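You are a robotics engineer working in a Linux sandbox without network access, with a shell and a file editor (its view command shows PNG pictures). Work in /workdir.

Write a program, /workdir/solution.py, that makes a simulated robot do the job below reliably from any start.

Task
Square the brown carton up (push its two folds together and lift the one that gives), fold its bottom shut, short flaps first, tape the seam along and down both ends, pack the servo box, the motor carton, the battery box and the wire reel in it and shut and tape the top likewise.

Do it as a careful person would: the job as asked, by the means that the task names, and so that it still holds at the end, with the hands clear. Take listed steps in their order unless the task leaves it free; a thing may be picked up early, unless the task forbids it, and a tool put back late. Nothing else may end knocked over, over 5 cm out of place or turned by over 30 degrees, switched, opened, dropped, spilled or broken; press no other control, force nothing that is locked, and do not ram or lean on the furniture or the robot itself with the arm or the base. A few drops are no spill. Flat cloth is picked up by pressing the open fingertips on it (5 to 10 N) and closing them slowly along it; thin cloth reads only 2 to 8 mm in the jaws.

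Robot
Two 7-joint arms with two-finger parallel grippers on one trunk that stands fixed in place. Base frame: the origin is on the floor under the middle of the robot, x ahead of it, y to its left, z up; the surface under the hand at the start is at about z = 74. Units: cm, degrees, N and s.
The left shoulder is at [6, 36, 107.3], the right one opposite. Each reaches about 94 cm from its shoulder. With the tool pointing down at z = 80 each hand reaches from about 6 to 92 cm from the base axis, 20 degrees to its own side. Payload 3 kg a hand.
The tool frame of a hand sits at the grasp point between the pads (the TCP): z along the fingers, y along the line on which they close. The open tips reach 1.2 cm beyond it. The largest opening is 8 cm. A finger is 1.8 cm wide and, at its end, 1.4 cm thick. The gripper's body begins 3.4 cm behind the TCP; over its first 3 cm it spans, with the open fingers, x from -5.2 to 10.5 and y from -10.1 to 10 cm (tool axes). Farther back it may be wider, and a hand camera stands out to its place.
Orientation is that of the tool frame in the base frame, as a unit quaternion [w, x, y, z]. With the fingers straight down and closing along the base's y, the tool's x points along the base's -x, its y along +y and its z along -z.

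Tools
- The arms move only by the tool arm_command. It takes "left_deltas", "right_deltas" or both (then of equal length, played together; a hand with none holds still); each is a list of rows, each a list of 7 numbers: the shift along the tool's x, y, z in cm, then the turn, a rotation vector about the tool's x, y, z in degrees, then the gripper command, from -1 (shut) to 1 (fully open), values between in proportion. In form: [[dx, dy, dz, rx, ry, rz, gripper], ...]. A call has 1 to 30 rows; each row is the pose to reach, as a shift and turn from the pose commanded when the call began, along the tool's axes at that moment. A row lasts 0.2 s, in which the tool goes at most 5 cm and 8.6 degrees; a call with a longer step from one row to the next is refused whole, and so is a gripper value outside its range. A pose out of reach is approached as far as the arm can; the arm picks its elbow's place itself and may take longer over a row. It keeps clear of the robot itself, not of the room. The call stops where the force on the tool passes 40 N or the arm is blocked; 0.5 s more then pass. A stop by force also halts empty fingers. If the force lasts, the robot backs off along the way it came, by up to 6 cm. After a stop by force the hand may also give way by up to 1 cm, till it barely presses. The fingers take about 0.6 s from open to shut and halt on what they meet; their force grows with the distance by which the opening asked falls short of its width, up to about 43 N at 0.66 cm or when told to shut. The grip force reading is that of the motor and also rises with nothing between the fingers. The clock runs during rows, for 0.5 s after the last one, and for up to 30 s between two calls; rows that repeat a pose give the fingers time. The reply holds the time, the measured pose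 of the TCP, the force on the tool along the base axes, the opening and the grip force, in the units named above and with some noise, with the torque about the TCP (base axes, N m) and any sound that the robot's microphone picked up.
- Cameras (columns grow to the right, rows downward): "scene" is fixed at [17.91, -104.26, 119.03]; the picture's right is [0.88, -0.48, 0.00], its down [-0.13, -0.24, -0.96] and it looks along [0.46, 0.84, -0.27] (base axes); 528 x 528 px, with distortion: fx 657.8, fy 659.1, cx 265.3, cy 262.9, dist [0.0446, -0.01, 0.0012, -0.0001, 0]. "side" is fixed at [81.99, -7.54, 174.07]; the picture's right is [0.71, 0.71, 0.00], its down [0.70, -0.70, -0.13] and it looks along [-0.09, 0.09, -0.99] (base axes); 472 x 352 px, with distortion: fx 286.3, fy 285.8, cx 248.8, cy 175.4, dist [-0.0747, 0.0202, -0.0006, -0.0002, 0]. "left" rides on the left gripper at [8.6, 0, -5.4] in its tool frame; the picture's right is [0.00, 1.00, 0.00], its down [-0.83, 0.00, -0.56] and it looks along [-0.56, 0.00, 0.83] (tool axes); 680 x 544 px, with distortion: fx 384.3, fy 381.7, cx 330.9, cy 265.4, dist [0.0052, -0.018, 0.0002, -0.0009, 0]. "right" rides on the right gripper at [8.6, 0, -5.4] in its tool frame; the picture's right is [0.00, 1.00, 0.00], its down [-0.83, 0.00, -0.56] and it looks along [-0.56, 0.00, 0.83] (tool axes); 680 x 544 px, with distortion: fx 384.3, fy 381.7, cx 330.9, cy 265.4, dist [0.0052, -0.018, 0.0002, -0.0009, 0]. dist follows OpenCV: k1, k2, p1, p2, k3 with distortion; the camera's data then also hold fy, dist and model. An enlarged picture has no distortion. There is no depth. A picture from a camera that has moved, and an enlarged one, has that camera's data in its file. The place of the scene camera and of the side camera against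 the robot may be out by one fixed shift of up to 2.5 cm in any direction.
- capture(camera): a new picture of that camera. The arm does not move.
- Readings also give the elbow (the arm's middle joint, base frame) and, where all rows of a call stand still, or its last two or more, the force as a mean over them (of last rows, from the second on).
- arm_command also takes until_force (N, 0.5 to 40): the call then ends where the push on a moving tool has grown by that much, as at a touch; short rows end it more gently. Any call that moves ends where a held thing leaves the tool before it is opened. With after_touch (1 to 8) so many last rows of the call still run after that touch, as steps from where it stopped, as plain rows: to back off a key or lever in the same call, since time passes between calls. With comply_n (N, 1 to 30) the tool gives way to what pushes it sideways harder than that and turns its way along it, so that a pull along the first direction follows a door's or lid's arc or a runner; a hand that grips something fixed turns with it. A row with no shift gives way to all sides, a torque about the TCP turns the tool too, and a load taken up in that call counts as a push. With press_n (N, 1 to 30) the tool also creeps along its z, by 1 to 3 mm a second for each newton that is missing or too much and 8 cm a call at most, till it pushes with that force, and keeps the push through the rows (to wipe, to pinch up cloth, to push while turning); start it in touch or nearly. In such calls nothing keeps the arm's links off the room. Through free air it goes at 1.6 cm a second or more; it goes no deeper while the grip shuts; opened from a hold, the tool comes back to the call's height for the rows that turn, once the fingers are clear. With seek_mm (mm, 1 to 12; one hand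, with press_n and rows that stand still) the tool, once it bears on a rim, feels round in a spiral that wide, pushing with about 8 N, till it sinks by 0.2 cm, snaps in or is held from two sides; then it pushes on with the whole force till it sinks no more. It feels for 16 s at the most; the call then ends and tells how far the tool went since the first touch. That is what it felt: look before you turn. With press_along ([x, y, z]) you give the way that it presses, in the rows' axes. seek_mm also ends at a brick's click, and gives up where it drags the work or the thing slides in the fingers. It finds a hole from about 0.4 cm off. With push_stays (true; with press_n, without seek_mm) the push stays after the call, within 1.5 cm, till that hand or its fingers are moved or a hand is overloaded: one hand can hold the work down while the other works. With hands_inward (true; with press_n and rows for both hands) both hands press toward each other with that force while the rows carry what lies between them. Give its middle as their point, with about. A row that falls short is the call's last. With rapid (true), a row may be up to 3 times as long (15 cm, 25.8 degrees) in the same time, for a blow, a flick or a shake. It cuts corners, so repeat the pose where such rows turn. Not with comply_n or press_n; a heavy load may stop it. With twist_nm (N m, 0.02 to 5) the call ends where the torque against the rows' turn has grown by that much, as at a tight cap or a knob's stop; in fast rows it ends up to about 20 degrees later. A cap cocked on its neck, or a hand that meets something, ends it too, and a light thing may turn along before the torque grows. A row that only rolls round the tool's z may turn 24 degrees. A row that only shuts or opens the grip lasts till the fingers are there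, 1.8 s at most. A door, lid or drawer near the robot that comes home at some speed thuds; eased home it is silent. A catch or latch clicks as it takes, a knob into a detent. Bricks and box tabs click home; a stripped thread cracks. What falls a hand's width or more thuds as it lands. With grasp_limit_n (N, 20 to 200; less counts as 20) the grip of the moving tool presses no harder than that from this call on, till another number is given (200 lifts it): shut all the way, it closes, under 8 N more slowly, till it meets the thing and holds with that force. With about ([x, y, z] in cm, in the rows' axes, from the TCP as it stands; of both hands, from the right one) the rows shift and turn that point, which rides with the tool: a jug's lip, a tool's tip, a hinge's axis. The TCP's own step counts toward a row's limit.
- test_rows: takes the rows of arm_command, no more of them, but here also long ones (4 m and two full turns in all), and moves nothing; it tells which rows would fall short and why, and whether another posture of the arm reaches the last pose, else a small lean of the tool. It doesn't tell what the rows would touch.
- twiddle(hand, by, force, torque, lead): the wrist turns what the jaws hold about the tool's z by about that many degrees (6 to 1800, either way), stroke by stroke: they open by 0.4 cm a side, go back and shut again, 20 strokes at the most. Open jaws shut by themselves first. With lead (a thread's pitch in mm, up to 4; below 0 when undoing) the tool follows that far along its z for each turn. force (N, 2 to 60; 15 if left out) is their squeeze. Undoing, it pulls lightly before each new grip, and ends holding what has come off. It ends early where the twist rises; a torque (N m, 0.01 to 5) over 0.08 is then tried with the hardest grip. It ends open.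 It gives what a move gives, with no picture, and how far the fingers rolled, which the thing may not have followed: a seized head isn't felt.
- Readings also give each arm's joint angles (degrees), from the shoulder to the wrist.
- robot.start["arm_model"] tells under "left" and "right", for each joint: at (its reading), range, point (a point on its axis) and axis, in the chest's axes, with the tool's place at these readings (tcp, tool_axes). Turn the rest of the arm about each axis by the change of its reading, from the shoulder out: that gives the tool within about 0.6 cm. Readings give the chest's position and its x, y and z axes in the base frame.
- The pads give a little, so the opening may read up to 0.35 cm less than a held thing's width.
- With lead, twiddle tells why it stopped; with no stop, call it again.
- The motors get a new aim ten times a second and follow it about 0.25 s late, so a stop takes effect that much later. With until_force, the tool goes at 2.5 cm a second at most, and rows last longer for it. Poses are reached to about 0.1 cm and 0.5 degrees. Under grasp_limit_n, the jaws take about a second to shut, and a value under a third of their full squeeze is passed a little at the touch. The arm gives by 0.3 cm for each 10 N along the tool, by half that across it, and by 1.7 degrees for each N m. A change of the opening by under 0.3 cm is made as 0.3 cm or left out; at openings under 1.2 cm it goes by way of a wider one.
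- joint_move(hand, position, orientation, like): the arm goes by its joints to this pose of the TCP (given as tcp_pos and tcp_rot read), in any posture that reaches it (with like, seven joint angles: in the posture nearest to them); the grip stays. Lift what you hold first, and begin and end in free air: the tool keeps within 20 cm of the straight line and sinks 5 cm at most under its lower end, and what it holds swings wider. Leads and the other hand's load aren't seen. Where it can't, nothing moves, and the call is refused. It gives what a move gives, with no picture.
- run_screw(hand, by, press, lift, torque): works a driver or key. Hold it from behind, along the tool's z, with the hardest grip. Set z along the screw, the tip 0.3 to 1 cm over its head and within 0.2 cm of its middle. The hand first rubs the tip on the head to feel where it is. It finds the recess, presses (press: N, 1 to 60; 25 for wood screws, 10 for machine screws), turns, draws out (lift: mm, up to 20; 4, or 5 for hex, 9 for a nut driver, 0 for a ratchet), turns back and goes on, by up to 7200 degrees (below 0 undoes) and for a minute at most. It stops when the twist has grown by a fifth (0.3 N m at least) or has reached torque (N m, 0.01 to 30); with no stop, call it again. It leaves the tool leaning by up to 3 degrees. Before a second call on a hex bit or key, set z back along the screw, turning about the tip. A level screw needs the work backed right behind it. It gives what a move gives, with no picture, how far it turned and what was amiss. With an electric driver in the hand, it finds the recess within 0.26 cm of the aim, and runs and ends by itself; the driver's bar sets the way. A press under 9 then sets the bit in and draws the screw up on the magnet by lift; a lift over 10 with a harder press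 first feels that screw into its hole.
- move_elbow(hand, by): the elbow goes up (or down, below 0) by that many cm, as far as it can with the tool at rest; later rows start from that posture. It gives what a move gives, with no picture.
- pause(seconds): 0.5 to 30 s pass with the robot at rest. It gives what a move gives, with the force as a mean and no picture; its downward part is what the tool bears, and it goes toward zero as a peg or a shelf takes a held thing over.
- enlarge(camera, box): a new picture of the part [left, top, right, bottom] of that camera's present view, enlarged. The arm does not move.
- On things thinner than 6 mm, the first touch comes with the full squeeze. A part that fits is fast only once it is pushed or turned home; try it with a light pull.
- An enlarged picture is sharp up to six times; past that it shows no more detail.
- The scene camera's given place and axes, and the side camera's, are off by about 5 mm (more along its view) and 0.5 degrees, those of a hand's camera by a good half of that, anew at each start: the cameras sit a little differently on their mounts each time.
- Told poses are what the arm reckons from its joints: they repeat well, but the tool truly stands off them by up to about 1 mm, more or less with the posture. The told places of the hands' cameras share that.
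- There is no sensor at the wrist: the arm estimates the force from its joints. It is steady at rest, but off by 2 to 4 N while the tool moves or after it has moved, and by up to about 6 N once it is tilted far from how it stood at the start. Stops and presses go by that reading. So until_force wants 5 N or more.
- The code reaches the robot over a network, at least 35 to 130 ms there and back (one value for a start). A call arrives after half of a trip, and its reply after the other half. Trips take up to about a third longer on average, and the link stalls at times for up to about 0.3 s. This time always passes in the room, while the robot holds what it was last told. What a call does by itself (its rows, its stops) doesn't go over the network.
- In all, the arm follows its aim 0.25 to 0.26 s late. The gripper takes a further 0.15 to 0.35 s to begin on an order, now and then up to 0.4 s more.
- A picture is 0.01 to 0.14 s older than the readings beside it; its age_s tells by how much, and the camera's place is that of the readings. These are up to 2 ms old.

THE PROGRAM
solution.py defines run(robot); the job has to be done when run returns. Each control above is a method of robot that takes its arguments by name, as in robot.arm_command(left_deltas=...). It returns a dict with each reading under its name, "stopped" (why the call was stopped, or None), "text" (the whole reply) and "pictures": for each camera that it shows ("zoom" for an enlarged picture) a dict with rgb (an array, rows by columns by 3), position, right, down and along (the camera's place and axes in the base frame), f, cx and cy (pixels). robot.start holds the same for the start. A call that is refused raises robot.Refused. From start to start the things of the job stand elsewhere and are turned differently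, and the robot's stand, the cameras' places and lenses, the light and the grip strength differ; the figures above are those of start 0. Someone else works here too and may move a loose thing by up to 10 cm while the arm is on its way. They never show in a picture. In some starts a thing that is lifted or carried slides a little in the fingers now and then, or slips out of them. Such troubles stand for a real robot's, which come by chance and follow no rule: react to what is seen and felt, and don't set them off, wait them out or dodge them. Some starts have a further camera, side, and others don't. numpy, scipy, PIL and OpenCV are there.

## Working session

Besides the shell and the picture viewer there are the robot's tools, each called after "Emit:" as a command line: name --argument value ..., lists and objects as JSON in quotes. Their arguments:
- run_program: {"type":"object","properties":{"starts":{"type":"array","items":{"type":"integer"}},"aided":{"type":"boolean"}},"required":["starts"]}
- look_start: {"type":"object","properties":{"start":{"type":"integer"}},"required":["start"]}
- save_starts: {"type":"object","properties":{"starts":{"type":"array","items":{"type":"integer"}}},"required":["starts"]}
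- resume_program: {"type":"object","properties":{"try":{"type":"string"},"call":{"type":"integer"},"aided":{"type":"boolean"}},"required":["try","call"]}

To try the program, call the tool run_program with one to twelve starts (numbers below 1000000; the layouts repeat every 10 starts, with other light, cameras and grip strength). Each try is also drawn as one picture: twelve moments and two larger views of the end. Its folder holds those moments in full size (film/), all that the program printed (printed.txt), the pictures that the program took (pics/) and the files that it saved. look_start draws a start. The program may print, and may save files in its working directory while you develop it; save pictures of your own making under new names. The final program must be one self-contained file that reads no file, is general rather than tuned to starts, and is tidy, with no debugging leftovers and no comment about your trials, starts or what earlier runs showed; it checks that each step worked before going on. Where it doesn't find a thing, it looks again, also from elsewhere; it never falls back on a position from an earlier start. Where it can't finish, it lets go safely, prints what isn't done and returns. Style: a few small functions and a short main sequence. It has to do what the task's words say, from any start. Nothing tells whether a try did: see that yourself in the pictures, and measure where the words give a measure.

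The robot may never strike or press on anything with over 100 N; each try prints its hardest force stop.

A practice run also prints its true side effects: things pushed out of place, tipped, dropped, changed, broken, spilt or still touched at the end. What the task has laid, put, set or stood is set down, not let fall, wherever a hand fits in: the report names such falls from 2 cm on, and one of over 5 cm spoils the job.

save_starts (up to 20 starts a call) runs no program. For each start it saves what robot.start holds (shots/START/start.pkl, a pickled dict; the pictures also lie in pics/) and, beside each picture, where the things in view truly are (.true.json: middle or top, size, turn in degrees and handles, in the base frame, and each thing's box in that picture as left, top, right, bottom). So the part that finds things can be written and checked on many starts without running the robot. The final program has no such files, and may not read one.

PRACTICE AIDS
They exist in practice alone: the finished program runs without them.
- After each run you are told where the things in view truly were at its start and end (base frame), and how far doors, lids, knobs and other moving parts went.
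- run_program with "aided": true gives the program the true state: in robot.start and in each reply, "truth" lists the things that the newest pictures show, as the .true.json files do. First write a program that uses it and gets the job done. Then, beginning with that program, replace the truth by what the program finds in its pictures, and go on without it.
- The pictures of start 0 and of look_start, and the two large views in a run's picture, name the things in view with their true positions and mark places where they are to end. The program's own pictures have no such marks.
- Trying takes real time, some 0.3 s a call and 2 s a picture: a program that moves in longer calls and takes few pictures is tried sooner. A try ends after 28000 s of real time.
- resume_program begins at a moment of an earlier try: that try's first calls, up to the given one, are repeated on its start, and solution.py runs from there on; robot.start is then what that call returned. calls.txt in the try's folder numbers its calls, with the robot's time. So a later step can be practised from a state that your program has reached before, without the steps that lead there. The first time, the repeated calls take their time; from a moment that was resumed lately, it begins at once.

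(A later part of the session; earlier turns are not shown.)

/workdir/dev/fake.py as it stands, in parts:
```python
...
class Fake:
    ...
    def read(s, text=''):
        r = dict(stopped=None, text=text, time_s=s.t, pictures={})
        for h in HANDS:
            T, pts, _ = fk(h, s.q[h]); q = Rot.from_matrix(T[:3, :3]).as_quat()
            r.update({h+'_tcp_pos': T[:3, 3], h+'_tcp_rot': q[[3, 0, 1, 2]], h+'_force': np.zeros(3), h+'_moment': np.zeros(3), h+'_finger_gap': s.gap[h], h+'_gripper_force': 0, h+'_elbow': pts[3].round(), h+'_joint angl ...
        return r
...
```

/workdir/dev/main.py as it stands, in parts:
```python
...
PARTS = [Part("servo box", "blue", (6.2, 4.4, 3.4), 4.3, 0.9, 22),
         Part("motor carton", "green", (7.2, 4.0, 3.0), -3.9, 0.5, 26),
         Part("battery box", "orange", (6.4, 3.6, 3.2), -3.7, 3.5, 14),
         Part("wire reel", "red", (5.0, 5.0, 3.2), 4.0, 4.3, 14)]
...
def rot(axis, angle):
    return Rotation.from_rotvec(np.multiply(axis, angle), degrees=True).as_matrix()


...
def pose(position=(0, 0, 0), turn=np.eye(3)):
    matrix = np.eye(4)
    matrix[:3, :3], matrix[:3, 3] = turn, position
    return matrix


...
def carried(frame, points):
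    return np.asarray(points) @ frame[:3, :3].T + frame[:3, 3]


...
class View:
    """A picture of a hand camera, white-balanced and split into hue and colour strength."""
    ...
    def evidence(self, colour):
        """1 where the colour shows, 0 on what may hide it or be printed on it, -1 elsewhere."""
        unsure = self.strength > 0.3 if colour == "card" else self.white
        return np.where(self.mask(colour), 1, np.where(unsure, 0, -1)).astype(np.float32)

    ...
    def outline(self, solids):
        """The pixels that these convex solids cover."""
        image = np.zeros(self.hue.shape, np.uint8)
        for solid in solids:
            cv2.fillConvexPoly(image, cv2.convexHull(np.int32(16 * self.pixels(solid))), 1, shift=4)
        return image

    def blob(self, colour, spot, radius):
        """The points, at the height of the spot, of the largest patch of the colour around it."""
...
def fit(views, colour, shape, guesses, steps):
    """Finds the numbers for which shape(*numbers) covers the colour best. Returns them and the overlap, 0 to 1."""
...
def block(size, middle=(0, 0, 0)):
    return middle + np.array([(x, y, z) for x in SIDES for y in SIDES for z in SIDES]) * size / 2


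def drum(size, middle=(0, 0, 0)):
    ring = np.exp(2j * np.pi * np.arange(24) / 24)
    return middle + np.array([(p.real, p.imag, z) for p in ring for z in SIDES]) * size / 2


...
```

View /workdir/tmp/m.png

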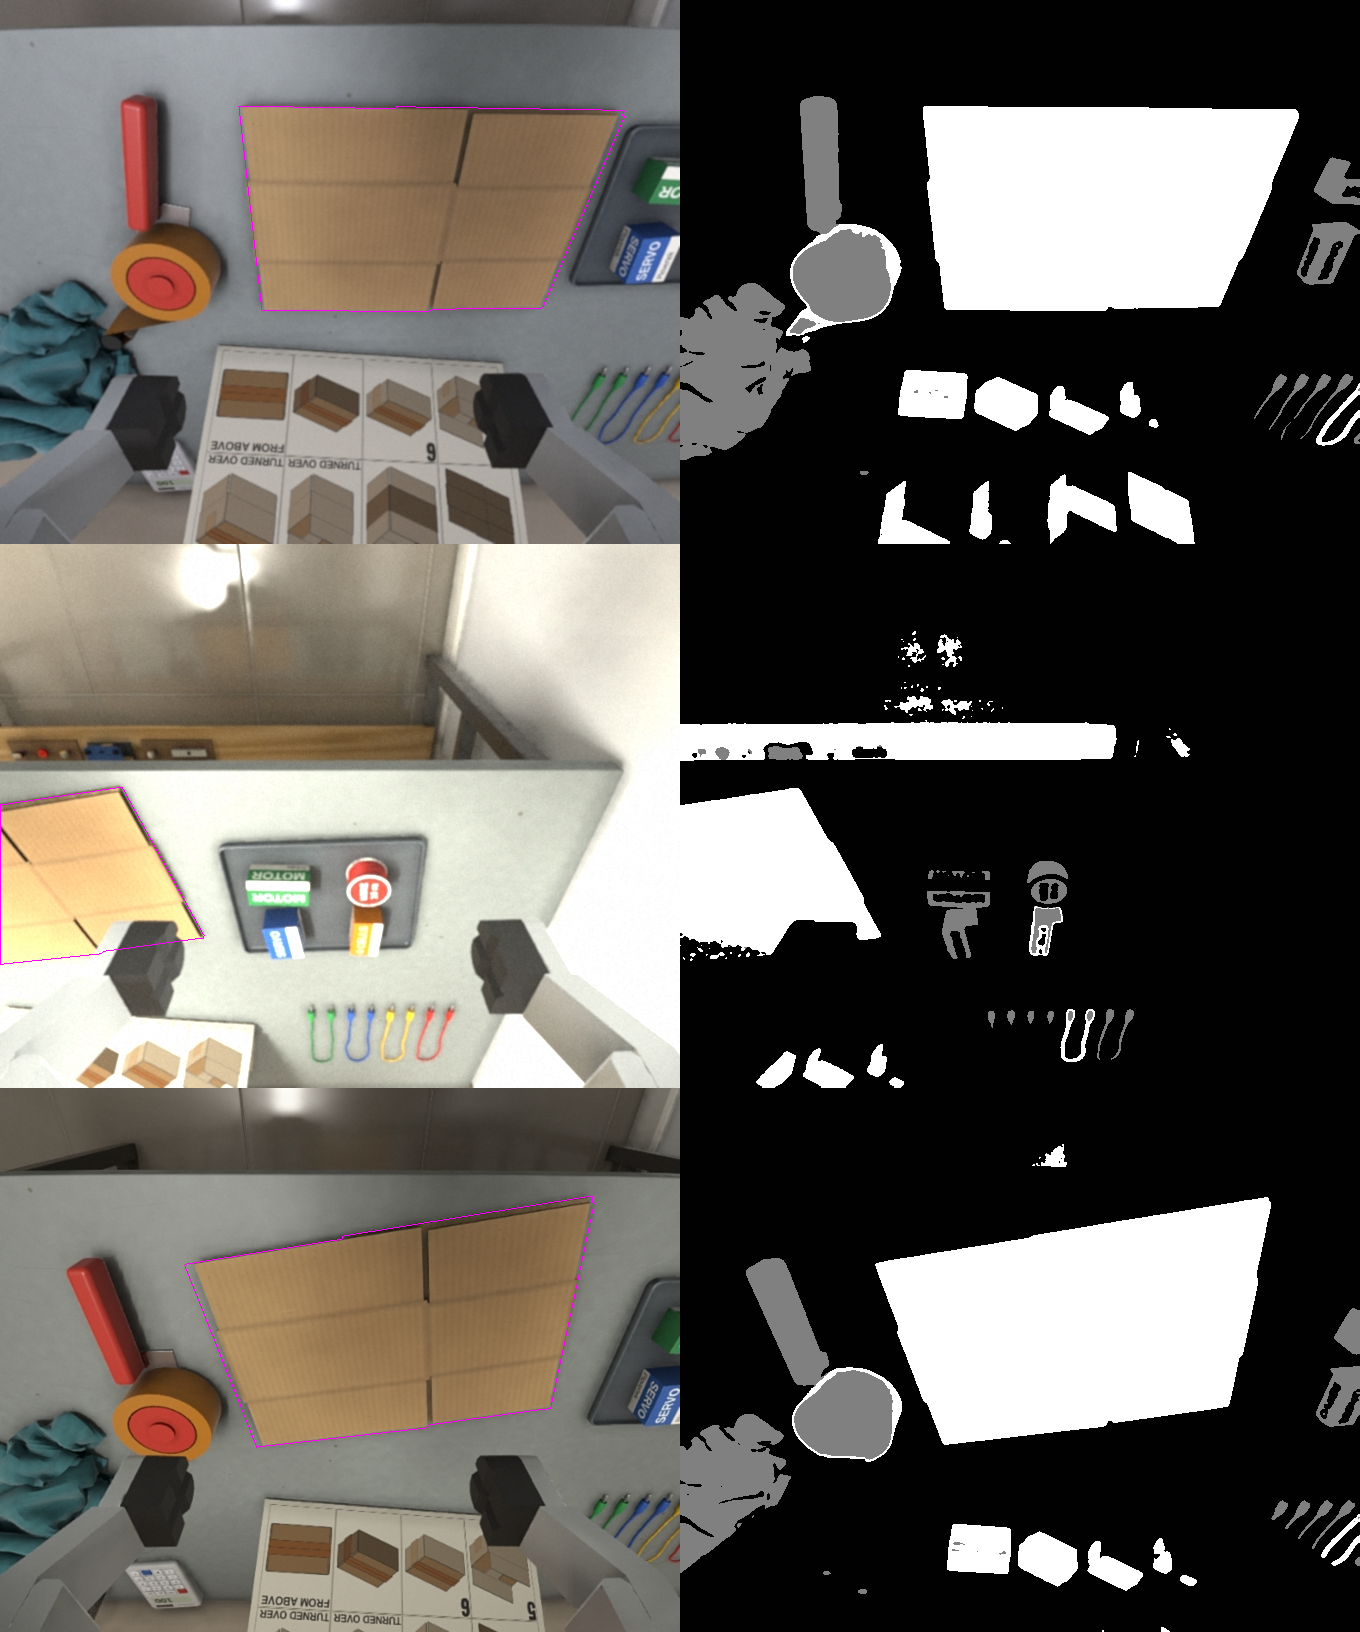

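```bash
cd /workdir && python3 - <<'EOF'
import json
d=json.load(open('shots/0/pics/000_side.true.json'))
for t in (d if isinstance(d,list) else d['things']): print({k:v for k,v in t.items() if k not in('box',)})
EOF
cat > tmp/v2.py <<'EOF'
import time,pickle,json,glob
from PIL import Image
exec(open('dev/main.py').read())
np.set_printoptions(precision=2,suppress=True,linewidth=200)
def truth(s):
    T={}
    for f in glob.glob(f'shots/{s}/pics/*.true.json'):
        d=json.load(open(f)); T.update({t['name']:t for t in (d if isinstance(d,list) else d['things'])})
    return T
GUN=[block((13,2.1,3.1),(-8.8,-1.85,0)),drum((10.7,10.7,4.8),(3.7,.85,0))]
tiles=[]
for s in range(20):
    st=pickle.load(open(f'shots/{s}/start.pkl','rb'))
    v=View(st['pictures']['right'])
    pts=v.blob('gun',np.array([72,-38,77.]),22)
    if not len(pts): print(s,'none'); continue
    c=pts.mean(0)
    shape=lambda x,y,yaw: [carried(pose((x,y,76.9),rot(Z,yaw)),g) for g in GUN]
    p,q=fit([v],'gun',shape,[(c[0],c[1],a) for a in range(-180,180,15)],np.array([1,1,4.]))
    t=truth(s).get('red tape gun')
    print(s,p,round(q,3),*(['err',p[:2]-t['centre'][:2],round(p[2]-t['yaw'],1)] if t else []))
    if s in (0,2,8,10):
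        im=st['pictures']['right']['rgb'].copy(); cs=cv2.findContours(v.outline(shape(*p)),cv2.RETR_LIST,cv2.CHAIN_APPROX_NONE)[0]; cv2.drawContours(im,cs,-1,(255,0,255))
        e=v.evidence('gun'); tiles.append(np.vstack([im[:420,:300],np.uint8(np.dstack([e*127+128]*3))[:420,:300]]))
Image.fromarray(np.hstack(tiles)).save('tmp/m.png')
tiles=[]
for s in range(20):
    st=pickle.load(open(f'shots/{s}/start.pkl','rb'))
    v=View(st['pictures']['left']); im=st['pictures']['left']['rgb'].copy(); out=''
    for part in PARTS:
        pts=v.blob(part.colour,np.array([72,32,77.]),25)
        if not len(pts): out+=' none'; continue
        c=pts.mean(0); solid=(drum if 'reel' in part.name else block)(part.size)
        shape=lambda x,y,yaw: [carried(pose((x,y,74.4+part.size[2]/2),rot(Z,yaw)),solid)]
        p,q=fit([v],part.colour,shape,[(c[0],c[1],a) for a in range(0,180,15)],np.array([.5,.5,8.]))
        t=truth(s).get(part.name)
        if t: out+=f" | {p[:2]-t['centre'][:2]} {(p[2]-t['yaw']+90)%180-90:.0f} q{q:.2f}"
        cs=cv2.findContours(v.outline(shape(*p)),cv2.RETR_LIST,cv2.CHAIN_APPROX_NONE)[0]; cv2.drawContours(im,cs,-1,(255,0,255))
    print(s,out)
    if s in (0,5,7,13,1,6): tiles.append(cv2.resize(im[110:460,200:530],None,fx=1.6,fy=1.6))
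Image.fromarray(np.vstack([np.hstack(tiles[:3]),np.hstack(tiles[3:])])).save('tmp/m2.png')
EOF
python3 tmp/v2.py
```

```text
{'name': 'brown carton', 'centre': [75.6, -4.7, 74.2], 'size': [22.0, 10.1, 0.4], 'yaw': -91.0, 'tilt': 0, 'foot_top_z': [74.0, 74.3]}
{'name': 'servo box', 'centre': [78.6, 14.7, 76.1], 'size': [6.2, 4.4, 3.4], 'yaw': -175.0, 'tilt': 0, 'foot_top_z': [74.4, 77.8]}
{'name': 'brown carton inside', 'top': [71.1, -4.7, 81.8], 'size': [20.8, 13.8], 'yaw': -91.0}
{'name': 'motor carton', 'centre': [69.8, 14.8, 75.9], 'size': [7.2, 4.0, 3.0], 'yaw': -93.0, 'tilt': 0, 'foot_top_z': [74.4, 77.4]}
{'name': 'battery box', 'centre': [78.4, 25.4, 76.0], 'size': [6.4, 3.6, 3.2], 'yaw': 176.0, 'tilt': 0, 'foot_top_z': [74.4, 77.6]}
{'name': 'wire reel', 'centre': [69.4, 25.4, 76.0], 'size': [5.0, 5.0, 3.2], 'yaw': -179.0, 'tilt': 0, 'foot_top_z': [74.4, 77.6]}
{'name': 'brown carton back bottom flap', 'centre': [66.4, -19.6, 75.1], 'handles': [[63.4, -23.1, 75.1]], 'moves': 'turns', 'axis': [-0.02, -1.0, 0.0], 'pivot': [70.3, -19.6, 75.1], 'now': 0.0, 'shut_open': [90.0, 0.0]}
{'name': 'brown carton right bottom flap', 'centre': [66.8, -23.1, 74.4], 'handles': [[63.8, -20.6, 74.4]], 'moves': 'turns', 'axis': [0.02, 1.0, -0.03], 'pivot': [70.6, -23.1, 74.4], 'now': -0.0, 'shut_open': [90.0, 0.0]}
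{'name': 'brown carton back wall', 'centre': [75.3, -19.7, 75.1], 'moves': 'turns', 'axis': [-1.0, 0.02, 0.0], 'pivot': [75.1, -30.7, 74.9], 'now': 178.0, 'shut_open': [90.0, 0.0]}
{'name': 'brown carton right wall', 'centre': [75.3, -23.2, 74.4], 'moves': 'turns', 'axis': [-1.0, 0.02, 0.0], 'pivot': [75.4, -15.7, 74.3], 'now': 2.0, 'shut_open': [90.0, 0.0]}
{'name': 'brown carton front bottom flap', 'centre': [66.7, -4.6, 74.2], 'handles': [[63.8, -1.0, 74.2]], 'moves': 'turns', 'axis': [0.02, 1.0, 0.0], 'pivot': [70.5, -4.6, 74.2], 'now': 0.0, 'shut_open': [90.0, 0.0]}
{'name': 'brown carton back top flap', 'centre': [84.2, -19.9, 75.1], 'handles': [[87.2, -19.9, 75.1]], 'moves': 'turns', 'axis': [0.02, 1.0, 0.0], 'pivot': [80.4, -19.8, 75.1], 'now': 0.0, 'shut_open': [90.0, 0.0]}
{'name': 'brown carton right top flap', 'centre': [83.8, -23.4, 74.4], 'handles': [[86.7, -23.4, 74.4]], 'moves': 'turns', 'axis': [-0.02, -1.0, 0.03], 'pivot': [79.9, -23.3, 74.4], 'now': -0.0, 'shut_open': [90.0, 0.0]}
{'name': 'brown carton left bottom flap', 'centre': [67.1, -1.1, 74.8], 'handles': [[64.1, -3.4, 74.9]], 'moves': 'turns', 'axis': [-0.02, -1.0, 0.03], 'pivot': [71.0, -1.1, 74.8], 'now': 0.0, 'shut_open': [90.0, 0.0]}
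{'name': 'red tape gun', 'centre': [76.7, -40.8, 76.9], 'size': [30.7, 12.5, 5.8], 'yaw': -14.0, 'tilt': 0, 'foot_top_z': [74.0, 79.8], 'handles': [[67.2, -40.3, 76.9]]}
{'name': 'spares tray', 'centre': [74.1, 20.1, 74.6], 'size': [20.0, 24.0, 1.2], 'yaw': -179.0, 'tilt': 0, 'foot_top_z': [74.0, 75.2]}
0 [ 77.38 -41.18 -14.79] 0.792 err [ 0.68 -0.38] -0.8
1 [ 70.78 -36.89   1.8 ] 0.858 err [ 0.08 -0.79] -2.2
2 [ 74.64 -38.22   6.81] 0.85 err [-0.06 -0.22] -0.2
3 [ 72.18 -32.64   0.24] 0.657
4 [ 74.26 -26.92   1.5 ] 0.611
5 [ 72.18 -33.94  -0.67] 0.828
6 [ 84.9  -39.86 -18.89] 0.793
7 [ 71.09 -39.26  -5.91] 0.821
8 [ 78.27 -36.47 -11.7 ] 0.806 err [0.57 0.13] -0.7
9 [ 70.49 -41.07 -56.02] 0.643
10 [ 77.09 -41.09 -14.11] 0.84
11 [ 70.57 -36.82   3.8 ] 0.79
12 [ 74.69 -37.79   6.44] 0.838 err [-0.01  0.31] -0.6
13 [ 73.4  -31.78   0.5 ] 0.823 err [0.3  0.22] -1.5
14 [ 65.25 -34.49  75.65] 0.341 err [-8.25 -7.39] 72.6
15 [ 74.4  -31.16 -63.56] 0.615 err [2.3  2.84] -63.6
16 [ 84.26 -39.63 -18.7 ] 0.648 err [ 0.16 -0.33] -1.7
17 [ 72.08 -39.5   -0.94] 0.841
18 [ 78.23 -36.78 -12.27] 0.735 err [ 0.53 -0.18] -1.3
19 [ 69.14 -43.67  -6.49] 0.89
0  | [0.08 0.14] -8 q0.76 | [0.59 0.36] -0 q0.70 | [0.17 0.36] 4 q0.65 | [0.29 0.38] 6 q0.61
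1  | [ 1.08 -0.12] 4 q0.53 | [0.17 0.36] 5 q0.73 | [-0.88 -1.71] -71 q0.28 | [ 0.51 -0.04] -77 q0.57
2  | [ 0.58 -0.74] -1 q0.64 | [ 0.31 -0.7 ] 1 q0.79 | [ 0.88 -0.75] 0 q0.41 | [ 0.54 -0.73] 72 q0.55
3  | [ 0.73 -1.39] -17 q0.67 | [ 1.05 -0.73] -1 q0.62 | [ 0.93 -0.61] -1 q0.57 | [ 0.73 -0.53] -6 q0.59
4  | [-0.26 -0.53] -1 q0.76 | [ 0.54 -0.45] -1 q0.61 | [ 0.11 -0.37] 7 q0.52 | [ 0.23 -0.49] 10 q0.57
5  | [ 0.23 -0.21] 4 q0.63 | [ 0.3  -0.21] -2 q0.74 | [ 0.56 -0.14] -7 q0.45 | [ 0.41 -0.18] 46 q0.55
6  | [0.14 0.19] 12 q0.63 | [ 0.28 -0.32] -6 q0.59 | [0.46 0.04] 8 q0.58 | [ 0.55 -0.26] 13 q0.53
7  | [-0.12  0.  ] 1 q0.63 | [-0.28 -0.14] 4 q0.65 | [-0.41  0.04] -13 q0.48 | [-0.41 -0.21] -71 q0.55
8  | [ 0.7  -0.37] -9 q0.68 | [ 0.75 -0.01] -0 q0.60 | [1.41 0.12] 5 q0.49 | [0.33 0.09] -6 q0.61
9  | [ 0.15 -0.81] -23 q0.61 | [ 0.57 -0.04] -1 q0.54 | [ 0.48 -0.13] -1 q0.59 | [0.7 0.1] 6 q0.59
10  | [-0.21 -0.03] -14 q0.67 | [0.33 0.57] -1 q0.56 | [-0.02  0.54] 3 q0.55 | [0.09 0.55] -0 q0.56
11  | [ 1.15 -0.02] 2 q0.59 | [0.47 0.39] 5 q0.77 | [ 1.37 -0.19] -32 q0.37 | [0.6  0.05] 89 q0.58
12  | [ 0.25 -0.5 ] -2 q0.62 | [-0.25 -0.64] 0 q0.80 | [ 0.46 -0.65] -5 q0.40 | [-0.03 -0.72] 80 q0.53
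13  | [ 0.08 -0.82] -9 q0.68 | [ 0.82 -0.37] -3 q0.46 | [ 0.59 -0.1 ] 7 q0.38 | [ 0.34 -0.29] -15 q0.40
14  | [-0.01 -0.26] -1 q0.72 | [ 0.67 -0.22] 1 q0.59 | [0.45 0.01] 12 q0.45 | [ 0.4  -0.23] 6 q0.56
15  | [-0.19 -0.32] 6 q0.65 | [ 0.04 -0.74] -8 q0.75 | [ 0.14 -0.35] -14 q0.44 | [-0.05 -0.4 ] 27 q0.51
16  | [0.13 0.01] 3 q0.67 | [ 0.36 -0.25] 1 q0.63 | [0.29 0.35] 14 q0.56 | [ 0.33 -0.26] 19 q0.54
17  | [0.64 0.12] -0 q0.62 | [0.04 0.23] 4 q0.67 | [ 0.74 -0.01] -1 q0.47 | [0.26 0.14] -65 q0.57
18  | [-0.49 -0.57] -21 q0.63 | [0.37 0.05] -5 q0.49 | [-0.06 -0.05] -1 q0.49 | [0.08 0.05] -4 q0.51
19  | [-0.34 -0.61] -12 q0.70 | [ 0.26 -0.05] 1 q0.64 | [-0.03  0.09] 4 q0.58 | [ 0.   -0.08] 7 q0.56
```

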